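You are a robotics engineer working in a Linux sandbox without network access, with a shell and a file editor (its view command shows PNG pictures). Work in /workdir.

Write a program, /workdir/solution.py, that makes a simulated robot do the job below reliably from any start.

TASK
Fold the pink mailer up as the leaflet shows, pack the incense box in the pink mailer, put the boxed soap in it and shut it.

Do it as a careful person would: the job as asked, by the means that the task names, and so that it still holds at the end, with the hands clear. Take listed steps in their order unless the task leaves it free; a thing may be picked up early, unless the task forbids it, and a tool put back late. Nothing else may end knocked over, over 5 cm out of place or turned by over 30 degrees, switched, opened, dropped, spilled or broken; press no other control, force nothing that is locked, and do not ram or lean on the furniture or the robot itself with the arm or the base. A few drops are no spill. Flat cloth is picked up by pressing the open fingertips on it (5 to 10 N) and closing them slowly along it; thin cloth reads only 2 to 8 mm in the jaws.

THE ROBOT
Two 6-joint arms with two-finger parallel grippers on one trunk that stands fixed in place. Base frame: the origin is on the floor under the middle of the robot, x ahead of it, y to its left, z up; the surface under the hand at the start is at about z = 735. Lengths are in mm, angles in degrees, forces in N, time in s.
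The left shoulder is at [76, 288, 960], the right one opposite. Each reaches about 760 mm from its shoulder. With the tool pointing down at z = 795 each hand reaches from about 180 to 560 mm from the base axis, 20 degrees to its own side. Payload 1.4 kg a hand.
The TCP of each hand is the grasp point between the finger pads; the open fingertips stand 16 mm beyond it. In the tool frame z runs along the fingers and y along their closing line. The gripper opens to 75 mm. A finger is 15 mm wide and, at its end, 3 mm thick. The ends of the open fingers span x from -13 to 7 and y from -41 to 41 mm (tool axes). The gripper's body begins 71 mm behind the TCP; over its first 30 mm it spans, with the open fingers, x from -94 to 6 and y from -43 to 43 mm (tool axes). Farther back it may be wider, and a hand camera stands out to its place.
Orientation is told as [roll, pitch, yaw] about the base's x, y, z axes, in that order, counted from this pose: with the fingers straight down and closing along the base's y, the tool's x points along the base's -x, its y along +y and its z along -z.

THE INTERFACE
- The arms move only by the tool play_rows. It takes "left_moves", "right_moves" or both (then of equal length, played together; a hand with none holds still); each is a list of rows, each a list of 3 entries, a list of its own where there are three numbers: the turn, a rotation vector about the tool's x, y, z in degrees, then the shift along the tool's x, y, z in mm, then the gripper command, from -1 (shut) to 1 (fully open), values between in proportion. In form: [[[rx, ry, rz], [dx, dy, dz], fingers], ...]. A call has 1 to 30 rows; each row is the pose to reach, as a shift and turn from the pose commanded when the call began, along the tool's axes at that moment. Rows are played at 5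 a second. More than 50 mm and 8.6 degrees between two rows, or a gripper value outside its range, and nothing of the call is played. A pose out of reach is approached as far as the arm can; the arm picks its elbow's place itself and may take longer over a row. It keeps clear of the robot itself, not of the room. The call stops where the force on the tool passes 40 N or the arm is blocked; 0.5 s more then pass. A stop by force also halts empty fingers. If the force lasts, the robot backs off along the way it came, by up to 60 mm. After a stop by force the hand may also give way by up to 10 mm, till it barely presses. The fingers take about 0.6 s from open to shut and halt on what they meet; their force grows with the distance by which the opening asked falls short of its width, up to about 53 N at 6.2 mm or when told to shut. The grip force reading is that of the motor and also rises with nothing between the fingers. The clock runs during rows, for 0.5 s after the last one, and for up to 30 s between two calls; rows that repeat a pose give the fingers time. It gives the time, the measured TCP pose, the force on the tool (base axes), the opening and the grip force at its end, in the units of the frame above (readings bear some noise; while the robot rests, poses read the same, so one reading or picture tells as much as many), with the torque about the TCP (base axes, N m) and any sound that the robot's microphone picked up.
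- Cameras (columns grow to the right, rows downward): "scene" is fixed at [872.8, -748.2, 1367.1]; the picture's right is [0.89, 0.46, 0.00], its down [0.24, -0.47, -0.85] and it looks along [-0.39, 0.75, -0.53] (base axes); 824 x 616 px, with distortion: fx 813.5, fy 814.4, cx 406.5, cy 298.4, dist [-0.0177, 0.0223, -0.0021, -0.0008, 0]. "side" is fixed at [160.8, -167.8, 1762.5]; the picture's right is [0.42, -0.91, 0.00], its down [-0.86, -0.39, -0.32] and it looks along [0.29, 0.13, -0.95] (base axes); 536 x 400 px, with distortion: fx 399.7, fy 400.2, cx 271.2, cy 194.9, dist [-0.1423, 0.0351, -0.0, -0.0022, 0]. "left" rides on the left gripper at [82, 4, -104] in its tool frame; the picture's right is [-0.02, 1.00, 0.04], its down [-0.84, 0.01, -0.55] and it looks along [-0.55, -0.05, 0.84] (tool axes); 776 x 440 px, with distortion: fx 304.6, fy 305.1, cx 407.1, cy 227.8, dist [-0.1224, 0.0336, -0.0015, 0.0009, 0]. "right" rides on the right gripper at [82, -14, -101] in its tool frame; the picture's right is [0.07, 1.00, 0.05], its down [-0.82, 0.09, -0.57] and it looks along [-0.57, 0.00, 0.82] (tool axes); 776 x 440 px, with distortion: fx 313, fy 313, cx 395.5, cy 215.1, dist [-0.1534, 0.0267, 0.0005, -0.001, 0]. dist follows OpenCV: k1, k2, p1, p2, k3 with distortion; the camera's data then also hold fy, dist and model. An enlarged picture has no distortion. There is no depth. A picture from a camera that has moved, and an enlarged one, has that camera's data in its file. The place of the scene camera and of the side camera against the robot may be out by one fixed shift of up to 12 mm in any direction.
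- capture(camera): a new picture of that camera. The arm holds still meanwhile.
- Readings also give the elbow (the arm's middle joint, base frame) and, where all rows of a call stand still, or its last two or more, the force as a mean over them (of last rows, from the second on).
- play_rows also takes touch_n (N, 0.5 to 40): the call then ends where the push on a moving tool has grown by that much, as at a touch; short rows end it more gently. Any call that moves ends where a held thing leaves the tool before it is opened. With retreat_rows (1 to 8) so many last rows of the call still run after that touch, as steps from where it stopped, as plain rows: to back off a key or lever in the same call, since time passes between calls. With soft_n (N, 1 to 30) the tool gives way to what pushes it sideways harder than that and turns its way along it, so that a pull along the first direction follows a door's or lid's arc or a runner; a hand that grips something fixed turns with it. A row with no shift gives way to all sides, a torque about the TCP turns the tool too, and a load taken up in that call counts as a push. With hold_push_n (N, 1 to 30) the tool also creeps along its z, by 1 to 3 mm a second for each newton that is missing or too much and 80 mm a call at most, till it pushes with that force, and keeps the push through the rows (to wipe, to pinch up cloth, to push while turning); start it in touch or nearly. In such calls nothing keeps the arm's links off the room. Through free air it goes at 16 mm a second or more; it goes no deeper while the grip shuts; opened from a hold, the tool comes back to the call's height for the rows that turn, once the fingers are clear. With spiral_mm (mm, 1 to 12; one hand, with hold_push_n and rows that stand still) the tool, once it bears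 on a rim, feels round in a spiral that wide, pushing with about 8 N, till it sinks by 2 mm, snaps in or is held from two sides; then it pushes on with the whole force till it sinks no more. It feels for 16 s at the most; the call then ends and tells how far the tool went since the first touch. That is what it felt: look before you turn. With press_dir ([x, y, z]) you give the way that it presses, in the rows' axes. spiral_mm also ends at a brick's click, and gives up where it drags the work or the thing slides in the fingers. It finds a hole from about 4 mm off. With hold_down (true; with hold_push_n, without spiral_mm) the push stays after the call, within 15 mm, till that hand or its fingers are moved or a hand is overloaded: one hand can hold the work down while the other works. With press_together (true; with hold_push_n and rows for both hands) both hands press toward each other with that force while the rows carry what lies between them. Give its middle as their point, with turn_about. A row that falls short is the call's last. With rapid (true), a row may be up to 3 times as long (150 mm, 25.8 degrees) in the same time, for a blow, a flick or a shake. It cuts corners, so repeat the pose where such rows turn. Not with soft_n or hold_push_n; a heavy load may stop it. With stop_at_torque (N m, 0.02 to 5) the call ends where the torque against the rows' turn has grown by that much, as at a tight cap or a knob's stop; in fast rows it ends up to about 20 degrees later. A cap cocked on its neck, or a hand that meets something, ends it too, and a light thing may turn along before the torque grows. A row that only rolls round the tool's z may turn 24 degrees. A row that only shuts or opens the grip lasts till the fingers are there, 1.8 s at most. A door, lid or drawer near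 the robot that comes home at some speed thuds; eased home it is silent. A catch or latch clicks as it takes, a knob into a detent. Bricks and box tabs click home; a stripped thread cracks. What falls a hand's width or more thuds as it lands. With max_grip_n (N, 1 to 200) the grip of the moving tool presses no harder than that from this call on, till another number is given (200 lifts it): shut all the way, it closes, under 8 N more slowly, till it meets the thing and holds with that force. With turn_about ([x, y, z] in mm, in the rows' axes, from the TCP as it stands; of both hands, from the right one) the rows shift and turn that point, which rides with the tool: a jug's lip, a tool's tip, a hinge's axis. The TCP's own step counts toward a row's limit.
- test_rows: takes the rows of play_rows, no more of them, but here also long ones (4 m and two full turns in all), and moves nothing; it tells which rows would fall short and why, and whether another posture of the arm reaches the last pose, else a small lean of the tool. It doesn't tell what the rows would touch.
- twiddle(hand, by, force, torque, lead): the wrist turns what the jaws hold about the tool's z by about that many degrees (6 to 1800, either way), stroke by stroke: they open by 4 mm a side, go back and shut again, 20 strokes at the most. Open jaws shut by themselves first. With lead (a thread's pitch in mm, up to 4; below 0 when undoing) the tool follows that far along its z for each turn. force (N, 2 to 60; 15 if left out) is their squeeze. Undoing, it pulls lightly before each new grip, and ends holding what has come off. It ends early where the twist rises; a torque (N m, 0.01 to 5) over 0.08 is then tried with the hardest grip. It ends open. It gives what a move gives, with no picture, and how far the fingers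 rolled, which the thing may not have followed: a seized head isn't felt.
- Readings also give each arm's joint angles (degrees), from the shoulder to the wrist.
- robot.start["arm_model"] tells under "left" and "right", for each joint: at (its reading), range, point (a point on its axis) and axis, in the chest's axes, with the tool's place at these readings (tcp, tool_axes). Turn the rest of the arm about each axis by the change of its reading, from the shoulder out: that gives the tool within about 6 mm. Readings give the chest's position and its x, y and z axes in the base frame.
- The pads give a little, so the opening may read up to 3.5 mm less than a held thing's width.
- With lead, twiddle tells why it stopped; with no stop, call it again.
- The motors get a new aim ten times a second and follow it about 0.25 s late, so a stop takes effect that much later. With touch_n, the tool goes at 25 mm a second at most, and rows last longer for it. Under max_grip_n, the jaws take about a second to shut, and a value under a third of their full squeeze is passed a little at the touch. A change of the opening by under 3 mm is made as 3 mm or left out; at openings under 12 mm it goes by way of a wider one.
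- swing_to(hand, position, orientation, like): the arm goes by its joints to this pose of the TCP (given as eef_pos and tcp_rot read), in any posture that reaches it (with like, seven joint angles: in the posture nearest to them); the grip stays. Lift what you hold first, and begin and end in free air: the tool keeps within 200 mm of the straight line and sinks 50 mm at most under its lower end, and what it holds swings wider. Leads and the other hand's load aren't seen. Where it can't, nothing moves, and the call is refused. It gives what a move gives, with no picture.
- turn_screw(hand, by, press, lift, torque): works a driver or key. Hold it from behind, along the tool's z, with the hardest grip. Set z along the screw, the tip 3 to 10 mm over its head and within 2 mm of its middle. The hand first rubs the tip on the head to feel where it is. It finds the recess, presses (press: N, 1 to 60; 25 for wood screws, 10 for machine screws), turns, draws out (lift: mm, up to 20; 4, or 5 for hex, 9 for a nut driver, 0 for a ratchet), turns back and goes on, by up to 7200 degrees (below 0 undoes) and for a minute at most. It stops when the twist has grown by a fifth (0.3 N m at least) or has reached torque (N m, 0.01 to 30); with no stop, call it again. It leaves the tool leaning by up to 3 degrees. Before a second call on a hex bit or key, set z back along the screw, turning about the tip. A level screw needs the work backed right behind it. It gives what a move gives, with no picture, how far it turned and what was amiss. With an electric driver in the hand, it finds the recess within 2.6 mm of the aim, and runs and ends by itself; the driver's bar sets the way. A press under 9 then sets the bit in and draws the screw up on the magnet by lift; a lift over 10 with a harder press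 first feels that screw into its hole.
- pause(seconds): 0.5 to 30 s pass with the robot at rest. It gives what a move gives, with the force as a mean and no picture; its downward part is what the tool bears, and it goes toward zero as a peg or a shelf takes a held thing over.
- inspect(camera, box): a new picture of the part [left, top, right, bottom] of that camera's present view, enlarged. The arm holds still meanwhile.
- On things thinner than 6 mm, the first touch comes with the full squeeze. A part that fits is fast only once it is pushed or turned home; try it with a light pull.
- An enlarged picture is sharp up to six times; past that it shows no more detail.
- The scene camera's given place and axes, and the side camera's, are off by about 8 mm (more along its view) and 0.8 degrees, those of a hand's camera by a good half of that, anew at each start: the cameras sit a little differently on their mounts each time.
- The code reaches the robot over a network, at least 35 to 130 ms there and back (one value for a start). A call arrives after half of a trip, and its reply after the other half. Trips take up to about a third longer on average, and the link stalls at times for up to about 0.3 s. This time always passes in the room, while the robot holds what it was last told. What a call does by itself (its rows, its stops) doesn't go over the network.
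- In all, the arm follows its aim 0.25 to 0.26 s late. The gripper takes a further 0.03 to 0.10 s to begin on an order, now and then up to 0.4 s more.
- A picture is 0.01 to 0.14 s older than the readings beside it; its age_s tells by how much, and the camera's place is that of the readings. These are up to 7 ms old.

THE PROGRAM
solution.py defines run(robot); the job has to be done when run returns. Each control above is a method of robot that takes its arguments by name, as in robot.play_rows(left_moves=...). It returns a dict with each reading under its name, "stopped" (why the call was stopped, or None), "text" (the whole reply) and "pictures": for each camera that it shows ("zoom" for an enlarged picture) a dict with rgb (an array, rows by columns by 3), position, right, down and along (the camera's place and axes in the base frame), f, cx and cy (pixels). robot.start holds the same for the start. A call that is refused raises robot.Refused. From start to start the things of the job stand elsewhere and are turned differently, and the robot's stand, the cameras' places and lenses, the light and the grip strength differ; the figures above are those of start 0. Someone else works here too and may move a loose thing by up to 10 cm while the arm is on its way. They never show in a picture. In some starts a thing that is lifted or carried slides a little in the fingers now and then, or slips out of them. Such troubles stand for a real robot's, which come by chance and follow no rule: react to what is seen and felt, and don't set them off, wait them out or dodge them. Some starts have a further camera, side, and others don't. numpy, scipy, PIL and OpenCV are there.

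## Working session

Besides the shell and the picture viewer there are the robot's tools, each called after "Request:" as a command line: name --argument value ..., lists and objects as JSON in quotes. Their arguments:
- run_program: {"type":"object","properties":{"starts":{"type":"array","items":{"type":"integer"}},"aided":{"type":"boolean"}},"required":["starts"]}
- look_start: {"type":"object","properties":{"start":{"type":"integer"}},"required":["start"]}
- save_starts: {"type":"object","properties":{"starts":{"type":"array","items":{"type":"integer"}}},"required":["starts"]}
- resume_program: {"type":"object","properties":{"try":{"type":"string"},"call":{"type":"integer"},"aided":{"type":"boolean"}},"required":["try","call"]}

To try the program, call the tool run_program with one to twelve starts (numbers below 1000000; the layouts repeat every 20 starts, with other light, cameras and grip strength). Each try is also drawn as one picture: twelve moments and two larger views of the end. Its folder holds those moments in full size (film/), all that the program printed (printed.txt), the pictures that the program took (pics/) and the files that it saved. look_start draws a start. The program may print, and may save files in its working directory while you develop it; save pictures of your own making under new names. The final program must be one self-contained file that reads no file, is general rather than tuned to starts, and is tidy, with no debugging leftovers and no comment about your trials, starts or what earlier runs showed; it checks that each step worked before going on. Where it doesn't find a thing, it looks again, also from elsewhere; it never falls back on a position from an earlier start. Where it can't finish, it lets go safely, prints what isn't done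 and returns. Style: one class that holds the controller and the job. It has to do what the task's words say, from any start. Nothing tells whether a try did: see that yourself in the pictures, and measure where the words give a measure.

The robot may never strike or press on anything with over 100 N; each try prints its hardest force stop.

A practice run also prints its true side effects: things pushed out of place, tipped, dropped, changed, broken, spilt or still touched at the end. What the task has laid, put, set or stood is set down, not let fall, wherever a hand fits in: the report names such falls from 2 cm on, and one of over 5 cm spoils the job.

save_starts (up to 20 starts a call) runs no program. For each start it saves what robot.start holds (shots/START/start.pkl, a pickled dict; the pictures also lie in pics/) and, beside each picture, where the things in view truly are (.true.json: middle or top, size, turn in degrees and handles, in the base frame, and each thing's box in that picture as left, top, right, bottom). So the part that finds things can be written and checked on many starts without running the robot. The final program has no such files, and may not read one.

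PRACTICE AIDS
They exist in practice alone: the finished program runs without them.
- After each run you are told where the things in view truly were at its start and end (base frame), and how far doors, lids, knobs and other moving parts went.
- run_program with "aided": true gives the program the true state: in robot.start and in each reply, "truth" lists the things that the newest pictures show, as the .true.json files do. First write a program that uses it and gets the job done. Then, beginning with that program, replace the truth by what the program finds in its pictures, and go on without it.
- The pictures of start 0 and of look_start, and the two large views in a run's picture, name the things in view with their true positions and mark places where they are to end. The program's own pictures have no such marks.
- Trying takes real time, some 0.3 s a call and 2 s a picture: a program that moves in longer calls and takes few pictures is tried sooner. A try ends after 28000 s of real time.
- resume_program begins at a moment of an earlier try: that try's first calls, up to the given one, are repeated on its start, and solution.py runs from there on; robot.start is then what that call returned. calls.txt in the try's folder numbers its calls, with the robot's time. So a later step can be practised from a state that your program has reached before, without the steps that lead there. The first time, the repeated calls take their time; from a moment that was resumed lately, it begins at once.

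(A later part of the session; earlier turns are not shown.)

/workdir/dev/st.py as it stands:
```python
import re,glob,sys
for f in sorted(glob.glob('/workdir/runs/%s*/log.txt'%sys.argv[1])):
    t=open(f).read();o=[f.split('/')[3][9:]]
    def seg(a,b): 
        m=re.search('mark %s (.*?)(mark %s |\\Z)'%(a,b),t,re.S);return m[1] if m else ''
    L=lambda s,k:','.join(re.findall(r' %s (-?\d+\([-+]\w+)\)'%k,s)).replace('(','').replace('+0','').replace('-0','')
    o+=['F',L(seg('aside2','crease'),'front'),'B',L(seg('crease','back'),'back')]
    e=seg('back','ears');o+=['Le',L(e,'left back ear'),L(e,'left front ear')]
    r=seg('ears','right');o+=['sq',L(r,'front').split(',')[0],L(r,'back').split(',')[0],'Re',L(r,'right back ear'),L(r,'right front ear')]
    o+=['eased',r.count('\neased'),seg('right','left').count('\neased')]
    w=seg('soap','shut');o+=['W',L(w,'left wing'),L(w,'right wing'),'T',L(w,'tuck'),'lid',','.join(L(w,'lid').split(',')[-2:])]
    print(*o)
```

```bash
cd /workdir; ls dev; wc -l dev/p*.py dev/harness.py; grep -h "^shut!" runs/068*/log.txt
```

```text
bak
base0.py
build.py
cal0.py
cal1.py
cal2.py
cam.py
d.sh
dry.py
dry_extra.py
e.py
e1.py
e_close.py
ed.py
ed_util.py
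ef.py
ev0.py
ev1.py
ev2.py
ev3.py
ev_var.py
fit0.py
harness.py
lg.sh
lib.py
lk.py
old065
p1_geom.py
p2_vision.py
p3_ctrl.py
p4_job.py
shapes.py
show.py
st.py
  221 dev/p1_geom.py
  294 dev/p2_vision.py
  334 dev/p3_ctrl.py
  754 dev/p4_job.py
  119 dev/harness.py
 1722 total
shut! F:89? B:91? lid:91? tuck:88? Lfe:90 Lbe:90 Lo:90 Lt:89 Li:90 Lw:91 Rfe:90 Rbe:90 Ro:90 Rt:85 Ri:95 Rw:93 | L -165.4,-24.1,167.7 e 0.2,1.2,-2.3 F -0,-1,0 w75.0 g0 | R 152.4,-67.1,170.7 e 1.0,2.4,0.7 F -1,0,-0 w75.0 g0
shut! F:89? B:91? lid:91? tuck:88? Lfe:90 Lbe:90 Lo:90 Lt:84 Li:96 Lw:92 Rfe:90 Rbe:90 Ro:90 Rt:85 Ri:95 Rw:90 | L -166.3,-35.4,170.3 e -0.5,-3.3,0.3 F -0,1,-0 w75.0 g0 | R 151.0,-74.2,168.6 e -0.4,0.4,-1.4 F -0,-1,0 w75.0 g0
shut! F:89? B:91? lid:91? tuck:88? Lfe:90 Lbe:90 Lo:90 Lt:83 Li:96 Lw:91 Rfe:90 Rbe:90 Ro:90 Rt:85 Ri:94 Rw:94 | L -164.1,-39.6,169.0 e -0.3,-3.7,-1.0 F 1,-1,-1 w75.1 g0 | R 155.6,-74.3,170.9 e 1.7,-0.2,0.9 F -1,-1,-1 w75.1 g0
shut! F:89? B:91? lid:91? tuck:88? Lfe:90 Lbe:90 Lo:90 Lt:84 Li:96 Lw:91 Rfe:90 Rbe:90 Ro:90 Rt:85 Ri:94 Rw:92 | L -164.8,-30.7,173.6 e 1.7,3.6,3.6 F 1,0,1 w75.2 g0 | R 149.8,-74.0,171.2 e -1.2,-0.7,1.2 F 0,-1,0 w75.2 g0
shut! F:89? B:91? lid:91 tuck:88? Lfe:90 Lbe:90 Lo:90 Lt:84 Li:95 Lw:94 Rfe:90? Rbe:90 Ro:90 Rt:86 Ri:94 Rw:91 | L -170.1,-31.4,171.5 e -1.6,0.5,1.5 F 0,1,1 w74.0 g0 | R 149.3,-79.7,168.7 e 1.1,-2.8,-1.3 F -0,-1,-1 w75.1 g0
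shut! F:89? B:91? lid:91? tuck:88? Lfe:90 Lbe:90 Lo:90 Lt:83 Li:96 Lw:91 Rfe:90 Rbe:90 Ro:90 Rt:84 Ri:96 Rw:92 | L -165.2,-37.8,169.4 e 1.5,0.6,-0.6 F 0,1,-0 w74.9 g0 | R 149.9,-78.7,169.5 e -0.9,0.4,-0.5 F 0,-1,-0 w74.9 g0
shut! F:89? B:91? lid:91? tuck:88? Lfe:90 Lbe:90 Lo:90 Lt:82 Li:98 Lw:91 Rfe:90 Rbe:90 Ro:90 Rt:89 Ri:91 Rw:91 | L -162.7,-32.7,171.3 e 0.4,0.9,1.3 F -0,1,-0 w75.1 g0 | R 154.6,-75.4,170.2 e 0.4,0.2,0.2 F -0,-1,-0 w75.1 g0
shut! F:89? B:91? lid:91? tuck:88? Lfe:90 Lbe:90 Lo:90 Lt:82 Li:97 Lw:93 Rfe:90 Rbe:90 Ro:90 Rt:80 Ri:99 Rw:90 | L -168.5,-32.6,170.3 e -1.4,-1.1,0.3 F 1,1,2 w75.0 g0 | R 148.7,-77.4,169.6 e -1.3,-1.8,-0.4 F -1,-1,0 w74.6 g0
shut! F:89? B:91? lid:91? tuck:88? Lfe:90 Lbe:90 Lo:90 Lt:83 Li:96 Lw:92 Rfe:90 Rbe:90 Ro:90 Rt:84 Ri:96 Rw:89 | L -166.1,-35.3,169.5 e -0.3,2.3,-0.5 F 0,0,0 w74.1 g0 | R 152.2,-75.0,172.8 e 0.0,-1.1,2.8 F 0,-1,0 w74.9 g0
shut! F:89? B:91? lid:91? tuck:88? Lfe:90 Lbe:90 Lo:90 Lt:83 Li:97 Lw:94 Rfe:90 Rbe:90 Ro:90 Rt:84 Ri:95 Rw:92 | L -167.2,-28.4,168.4 e -1.4,1.1,-1.6 F -0,-1,1 w75.1 g0 | R 153.3,-69.8,170.6 e 1.8,1.5,0.6 F -0,-2,-0 w74.7 g0
```

```bash
cd /workdir; python3 dev/st.py 068; cat dev/harness.py; cat dev/build.py; cat dev/e.py
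```

```text
61 F -1-1,1+1,10,28+1,49-1,79+1 B 76 Le 83 86-4 sq 90+3 90 Re 90+2 93+4 eased 1 5 W 45,92 42+2,92-1 T 48-2,76-3 lid 49+2,93+2
62 F 0,11,21-5,46,51,82+3 B 0,0,76 Le 84 95+4 sq 90+3 88 Re 91+2 94+4 eased 1 1 W 17+1,93+1 18+2,92+2 T 50+3,77-2 lid 50+3,92
67 F 0,9-2,24-2,49-1,49,78 B 77+1 Le 83-1 91-1 sq 90+3 92+1 Re 89 91+2 eased 1 1 W 40+3,93+2 19+3,103+8 T 46-1,78-1 lid 46+2,92+1
69 F 1+1,11+1,23-1,44,50,80+2 B 76 Le 85+1 93+2 sq 90+3 91 Re 91+1 92+3 eased 1 1 W 16,92 17+1,95+3 T 49+2,76-2 lid 50+4,94+2
70 F 4+4,13+2,16-1,25-4,36-2,47-1,80+1 B 76 Le 87+1 93+1 sq 89+2 88-1 Re 89+2 93+3 eased 4 4 W 53+4,97+2 17,91 T 48+2,77+4 lid 52+2,93+2
72 F -1-1,1+1,9+1,20,32-1,48-1,78 B 78+2 Le 83-2 91-2 sq 87 90+1 Re 92+3 94+3 eased 1 4 W 17+1,90-1 18+2,92 T 47-1,75-3 lid 49+4,92+1
73 F 0,11,27,47+2,44,50-1,79 B 76+1 Le 84 93+2 sq 91+4 89 Re 89 93+4 eased 5 4 W 42+2,91 18+2,92+1 T 45-5,79 lid 46+2,92+1
74 F 1+1,7+1,23+1,38,48,78 B 78+2 Le 82-3 88-2 sq 88 92+1 Re 92+3 93+3 eased 1 1 W 45,96+3 19+2,91+1 T 48,74-4 lid 50+4,92
78 F 2+2,8,21+1,27-9,47-1,79 B 78+2 Le 83-2 91-1 sq 85-1 90+1 Re 88+2 91+2 eased 1 1 W 17+1,93+2 17+1,91+2 T 44-2,72-3 lid 49+3,93+2
79 F 1+1,6,15,28-2,48,78 B 76 Le 87+3 90-1 sq 86-2 88-1 Re 89-1 91 eased 1 1 W 20+4,95+1 18+3,91 T 46-2,78-2 lid 45+2,92+1


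import sys, pickle, base64, zlib, time, traceback
np.set_printoptions(precision=1, suppress=True, linewidth=220)
SHORT = {'front wall':'F','back wall':'B','lid':'lid','tuck flap':'tuck'}
for _s in ('left','right'):
    for _a,_b in (('front ear','fe'),('back ear','be'),('outer wall','o'),('wall top','t'),('inner wall','i'),('lid wing','w')): SHORT[_s+' '+_a]=_s[0].upper()+_b
TN={'front wall':'front','back wall':'back','lid':'lid','tuck flap':'tuck'}
for _s in HANDS:
    for _a,_b in (('front ear','front ear'),('back ear','back ear'),('outer wall','outer'),('wall top','top'),('inner wall','inner'),('lid wing','wing')): TN[_s+' '+_a]=_s+' '+_b
MAXFAIL=6;LAST=99
class Proxy:
    def __init__(s, robot, n=0):
        s._r=robot; s.n=n; s.last={}; s.start=robot.start; s.Refused=robot.Refused; s.truth={}; s.fresh=set(); s.log=open('log.txt','w'); s.eat(robot.start)
    def eat(s,r):
        s.fresh=set()
        for t in r.get('truth',[]) or []: s.truth[t['name']]=t; s.fresh.add(t['name'])
    def __getattr__(s,name):
        f=getattr(s._r,name)
        def call(**kw):
            r=f(**kw); s.n+=1; s.eat(r)
            extra={k:v for k,v in r.items() if k not in('text','t','truth','pictures','taken','stops so far') and not k.startswith('stopped in') and not k.startswith(('left_','right_','chest','left joints allow','right joints allow')) and v is not None}
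            if extra and name!='inspect': print('  !',s.n,name,str(extra)[:130],file=s.log,flush=True)
            return r
        return call
class Dev(Packer):
    snaps=True; nsnap=0
    def note(s,*a):
        print(*[round(float(v),2) if isinstance(v,(float,np.floating)) else v for v in a],file=s.robot.log,flush=True)
    def mark(s,name):
        d={k:v for k,v in s.__dict__.items() if k!='robot'}
        d['lenses']={k:dict(v,rgb=np.zeros_like(v['rgb'])) for k,v in s.lenses.items()}
        d['reading']={k:v for k,v in s.reading.items() if k!='pictures'}
        pickle.dump((s.robot.n,d,s.robot.truth),open(f'ck_{name}.pkl','wb')); s.note('== mark',name,'call',s.robot.n,'t',s.reading['t'])
    def true_state(s):
        T=s.robot.truth;m=T['pink mailer'];o=getattr(s,'off',(0,0))
        return dict({b:T['pink mailer '+a]['now'] for a,b in TN.items() if 'pink mailer '+a in T},x=m['centre'][0]+o[0],y=m['centre'][1]+o[1],yaw=m['yaw'],floor=m['tilt'])
    def keep(s,kind,pics,**d):
        s.nsnap+=1
        d['pics']=[(dict(p,rgb=cv2.imencode('.jpg',p['rgb'],[1,95])[1]),c) for p,c in pics]
        d['hands']={h:(s.where(h),s.width(h)) for h in HANDS}
        pickle.dump(d,open('%s%03d.pkl'%(kind,s.nsnap),'wb'))
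    def fit(s,views,state,spans,reach):
        r=fit_mailer(views,state,spans,reach);t=s.true_state() if s.robot.truth else r
        if 'floor' in spans and s.robot.truth: t['back']=t.get('back',0)-t['floor']
        s.keep('look',[(v.picture,v.camera) for v in views],state=state,spans=spans,reach=reach,true=t,fit=dict(r))
        s.note('look%d'%s.nsnap,*['%s %.0f(%+.0f)'%(k,r[k],wrapped(r[k]-t.get(k,np.nan))) for k in ('x','y','yaw',*spans)])
        return r
    def see_item(s,camera,name):
        p,c=s.capture(camera),s.camera_pose(camera);r=find_item(p,c,ITEMS[name]);t=s.robot.truth.get(name)
        t=t and np.r_[np.add(t['centre'][:2],s.off),t['yaw']]
        s.keep('item',[(p,c)],name=name,true=t)
        s.note('item%d'%s.nsnap,camera,name,None if r is None else np.r_[r[:2,3],heading(r)] if t is None else np.r_[r[:2,3]-t[:2],wrapped(heading(r)-t[2],180)])
        return r
    def calibrate(s):
        Packer.calibrate(s);s.off=(s.mailer-s.true_mailer())[:2,3] if s.robot.truth else np.zeros(2);s.note('off',s.off)
    def need(s,name,low):
        if not hasattr(s,'dry'):
            s.capture('scene')
            if s.robot.truth['pink mailer '+name]['now']<low: s.snap('fail!'); raise RuntimeError(name)
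    def true_items(s):
        T=s.robot.truth
        return T and [np.r_[carry(inverse(s.true_mailer()),T[n]['centre'])[:2],T[n]['centre'][2]-T['pink mailer']['centre'][2],wrapped(T[n]['yaw']-T['pink mailer']['yaw'],180)] for n in ITEMS if n in T]
    def failed(s,title,trouble):
        s.note('FAILED',title,'::',trouble,[(f.name,f.lineno) for f in traceback.extract_tb(sys.exc_info()[2])][1:5]); s.nfail=getattr(s,'nfail',0)+1
        s.snap('fail!',('scene','side')); s.mark('fail%d'%s.nfail)
        if s.nfail>=MAXFAIL: raise KeyboardInterrupt
    def attempt(s,title,step,loose):
        s.k+=1
        if s.k<=getattr(s,'step',0): return True
        if s.k>LAST: raise KeyboardInterrupt
        if s.k==s.first and CK.startswith('fail'): s.back_off(); s.survey(dict.fromkeys(loose,(-4,110)),30)
        ok=Packer.attempt(s,title,step,loose)
        if ok:
            s.step=s.k; n='cal aside1 aside2 front crease back ears right left incense soap lwing rwing shut'.split()[s.k-1]
            s.snap(n+'!'); s.mark(n)
        return ok
    def true_mailer(s):
        m=s.robot.truth['pink mailer']; return on_table(m['centre'][0],m['centre'][1],m['yaw'])
    def tell(s,label=''):
        T=s.robot.truth; o=[]
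        if 'pink mailer' in T:
            m=T['pink mailer']; x='%s y%d t%d'%([int(v) for v in m['centre']],m['yaw'],m['tilt'])+('' if 'pink mailer' in s.robot.fresh else '?')
            if x!=s.robot.last.get('m'): o.append(x); s.robot.last['m']=x
            for a,b in SHORT.items():
                n='pink mailer '+a
                if n in T and abs(T[n]['now']-(0 if label.endswith('!') else s.robot.last.get(b,0)))>=1:
                    o.append('%s:%.0f%s'%(b,T[n]['now'],'' if n in s.robot.fresh else '?')); s.robot.last[b]=T[n]['now']
        for h in HANDS:
            w=s.where(h)
            if (w[2,3]<185 or abs(w[1,3])<300) and np.abs(np.r_[w[:3,3],s.width(h)]-s.robot.last.get(h,0)).max()>1:
                s.robot.last[h]=np.r_[w[:3,3],s.width(h)]
                B=inverse(s.mailer); f=lambda v,p=0:','.join('%.*f'%(p,x) for x in v)
                o.append('| %s %s e %s F %s w%.1f g%.0f'%(h[0].upper(),f(carry(B,w[:3,3]),1),f(B[:3,:3]@(w-s.arms[h].goal)[:3,3],1),f(B[:3,:3]@s.reading[h+'_force']),s.reading[h+'_grip_width'],s.reading[h+'_gripper_force']))
        s.note(label,*o)
    def snap(s,label,cams=('scene',),at=None,r=None):
        if s.snaps:
            pts=np.array([[u,v,z] for u in(-190,190) for v in(-110,170) for z in(0,150)]) if at is None else np.array(at)+r*np.r_[np.eye(3),-np.eye(3)]
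            for c in cams:
                if c in HANDS: p=s.capture(c); pose=s.camera_pose(c)
                elif c in s.fixed: p,pose=s.zoom(c,carry(s.mailer,pts))
                else: continue
                s.nsnap+=1; n='s%03d_%s_%s'%(s.nsnap,label.replace(' ','_'),c)
                cv2.imwrite(n+'.png',p['rgb'][:,:,::-1])
                pickle.dump(dict(pic={k:v for k,v in p.items() if k!='rgb'},pose=pose,mailer=s.mailer,hands={h:(s.where(h),s.reading[h+'_grip_width']) for h in HANDS},truth={k:s.robot.truth[k] for k in s.robot.fresh}),open(n+'.pkl','wb'))
        s.tell(label)
def run(robot):
    t0=time.time()
    if STATE:
        n,d,tr=pickle.loads(zlib.decompress(base64.b64decode(STATE)))
        s=Dev.__new__(Dev); s.__dict__.update(d); s.robot=Proxy(robot,n); s.robot.truth={**tr,**s.robot.truth}; s.nsnap=0
    else: s=Dev(Proxy(robot))
    for a in s.arms.values(): a.__dict__.setdefault('asked',a.opening); a.__dict__.setdefault('mount',np.zeros(3))
    s.k=0; s.first=getattr(s,'step',0)+1; s.nfail=0
    try: experiment(s)
    except KeyboardInterrupt: s.note('ABORT')
    except RuntimeError as e: s.note('FAILED',e)
    except Exception: s.note([(f.name,f.lineno) for f in traceback.extract_tb(sys.exc_info()[2])],repr(sys.exc_info()[1])); print('EXC')
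    s.note('real time',int(time.time()-t0),'calls',s.robot.n)
import sys,glob,pickle,base64,zlib
d='/workdir/dev/'
src=''.join(open(f).read() for f in sorted(glob.glob(d+'p[0-9]*.py')))+open(d+'harness.py').read()+open(d+sys.argv[1]).read()
st=''
if len(sys.argv)>2:
    f=glob.glob(f'/workdir/runs/{sys.argv[2]}*/ck_{sys.argv[3]}.pkl')[0];b=open(f,'rb').read();st=base64.b64encode(zlib.compress(b)).decode()
    print('resume',f.split('/')[3],'call',pickle.loads(b)[0])
src+=f'\nCK={(sys.argv+[""]*3)[3]!r}\nSTATE={st!r}\n'
compile(src,'solution.py','exec');open('/workdir/solution.py','w').write(src)
def experiment(s):
    s.run()
```

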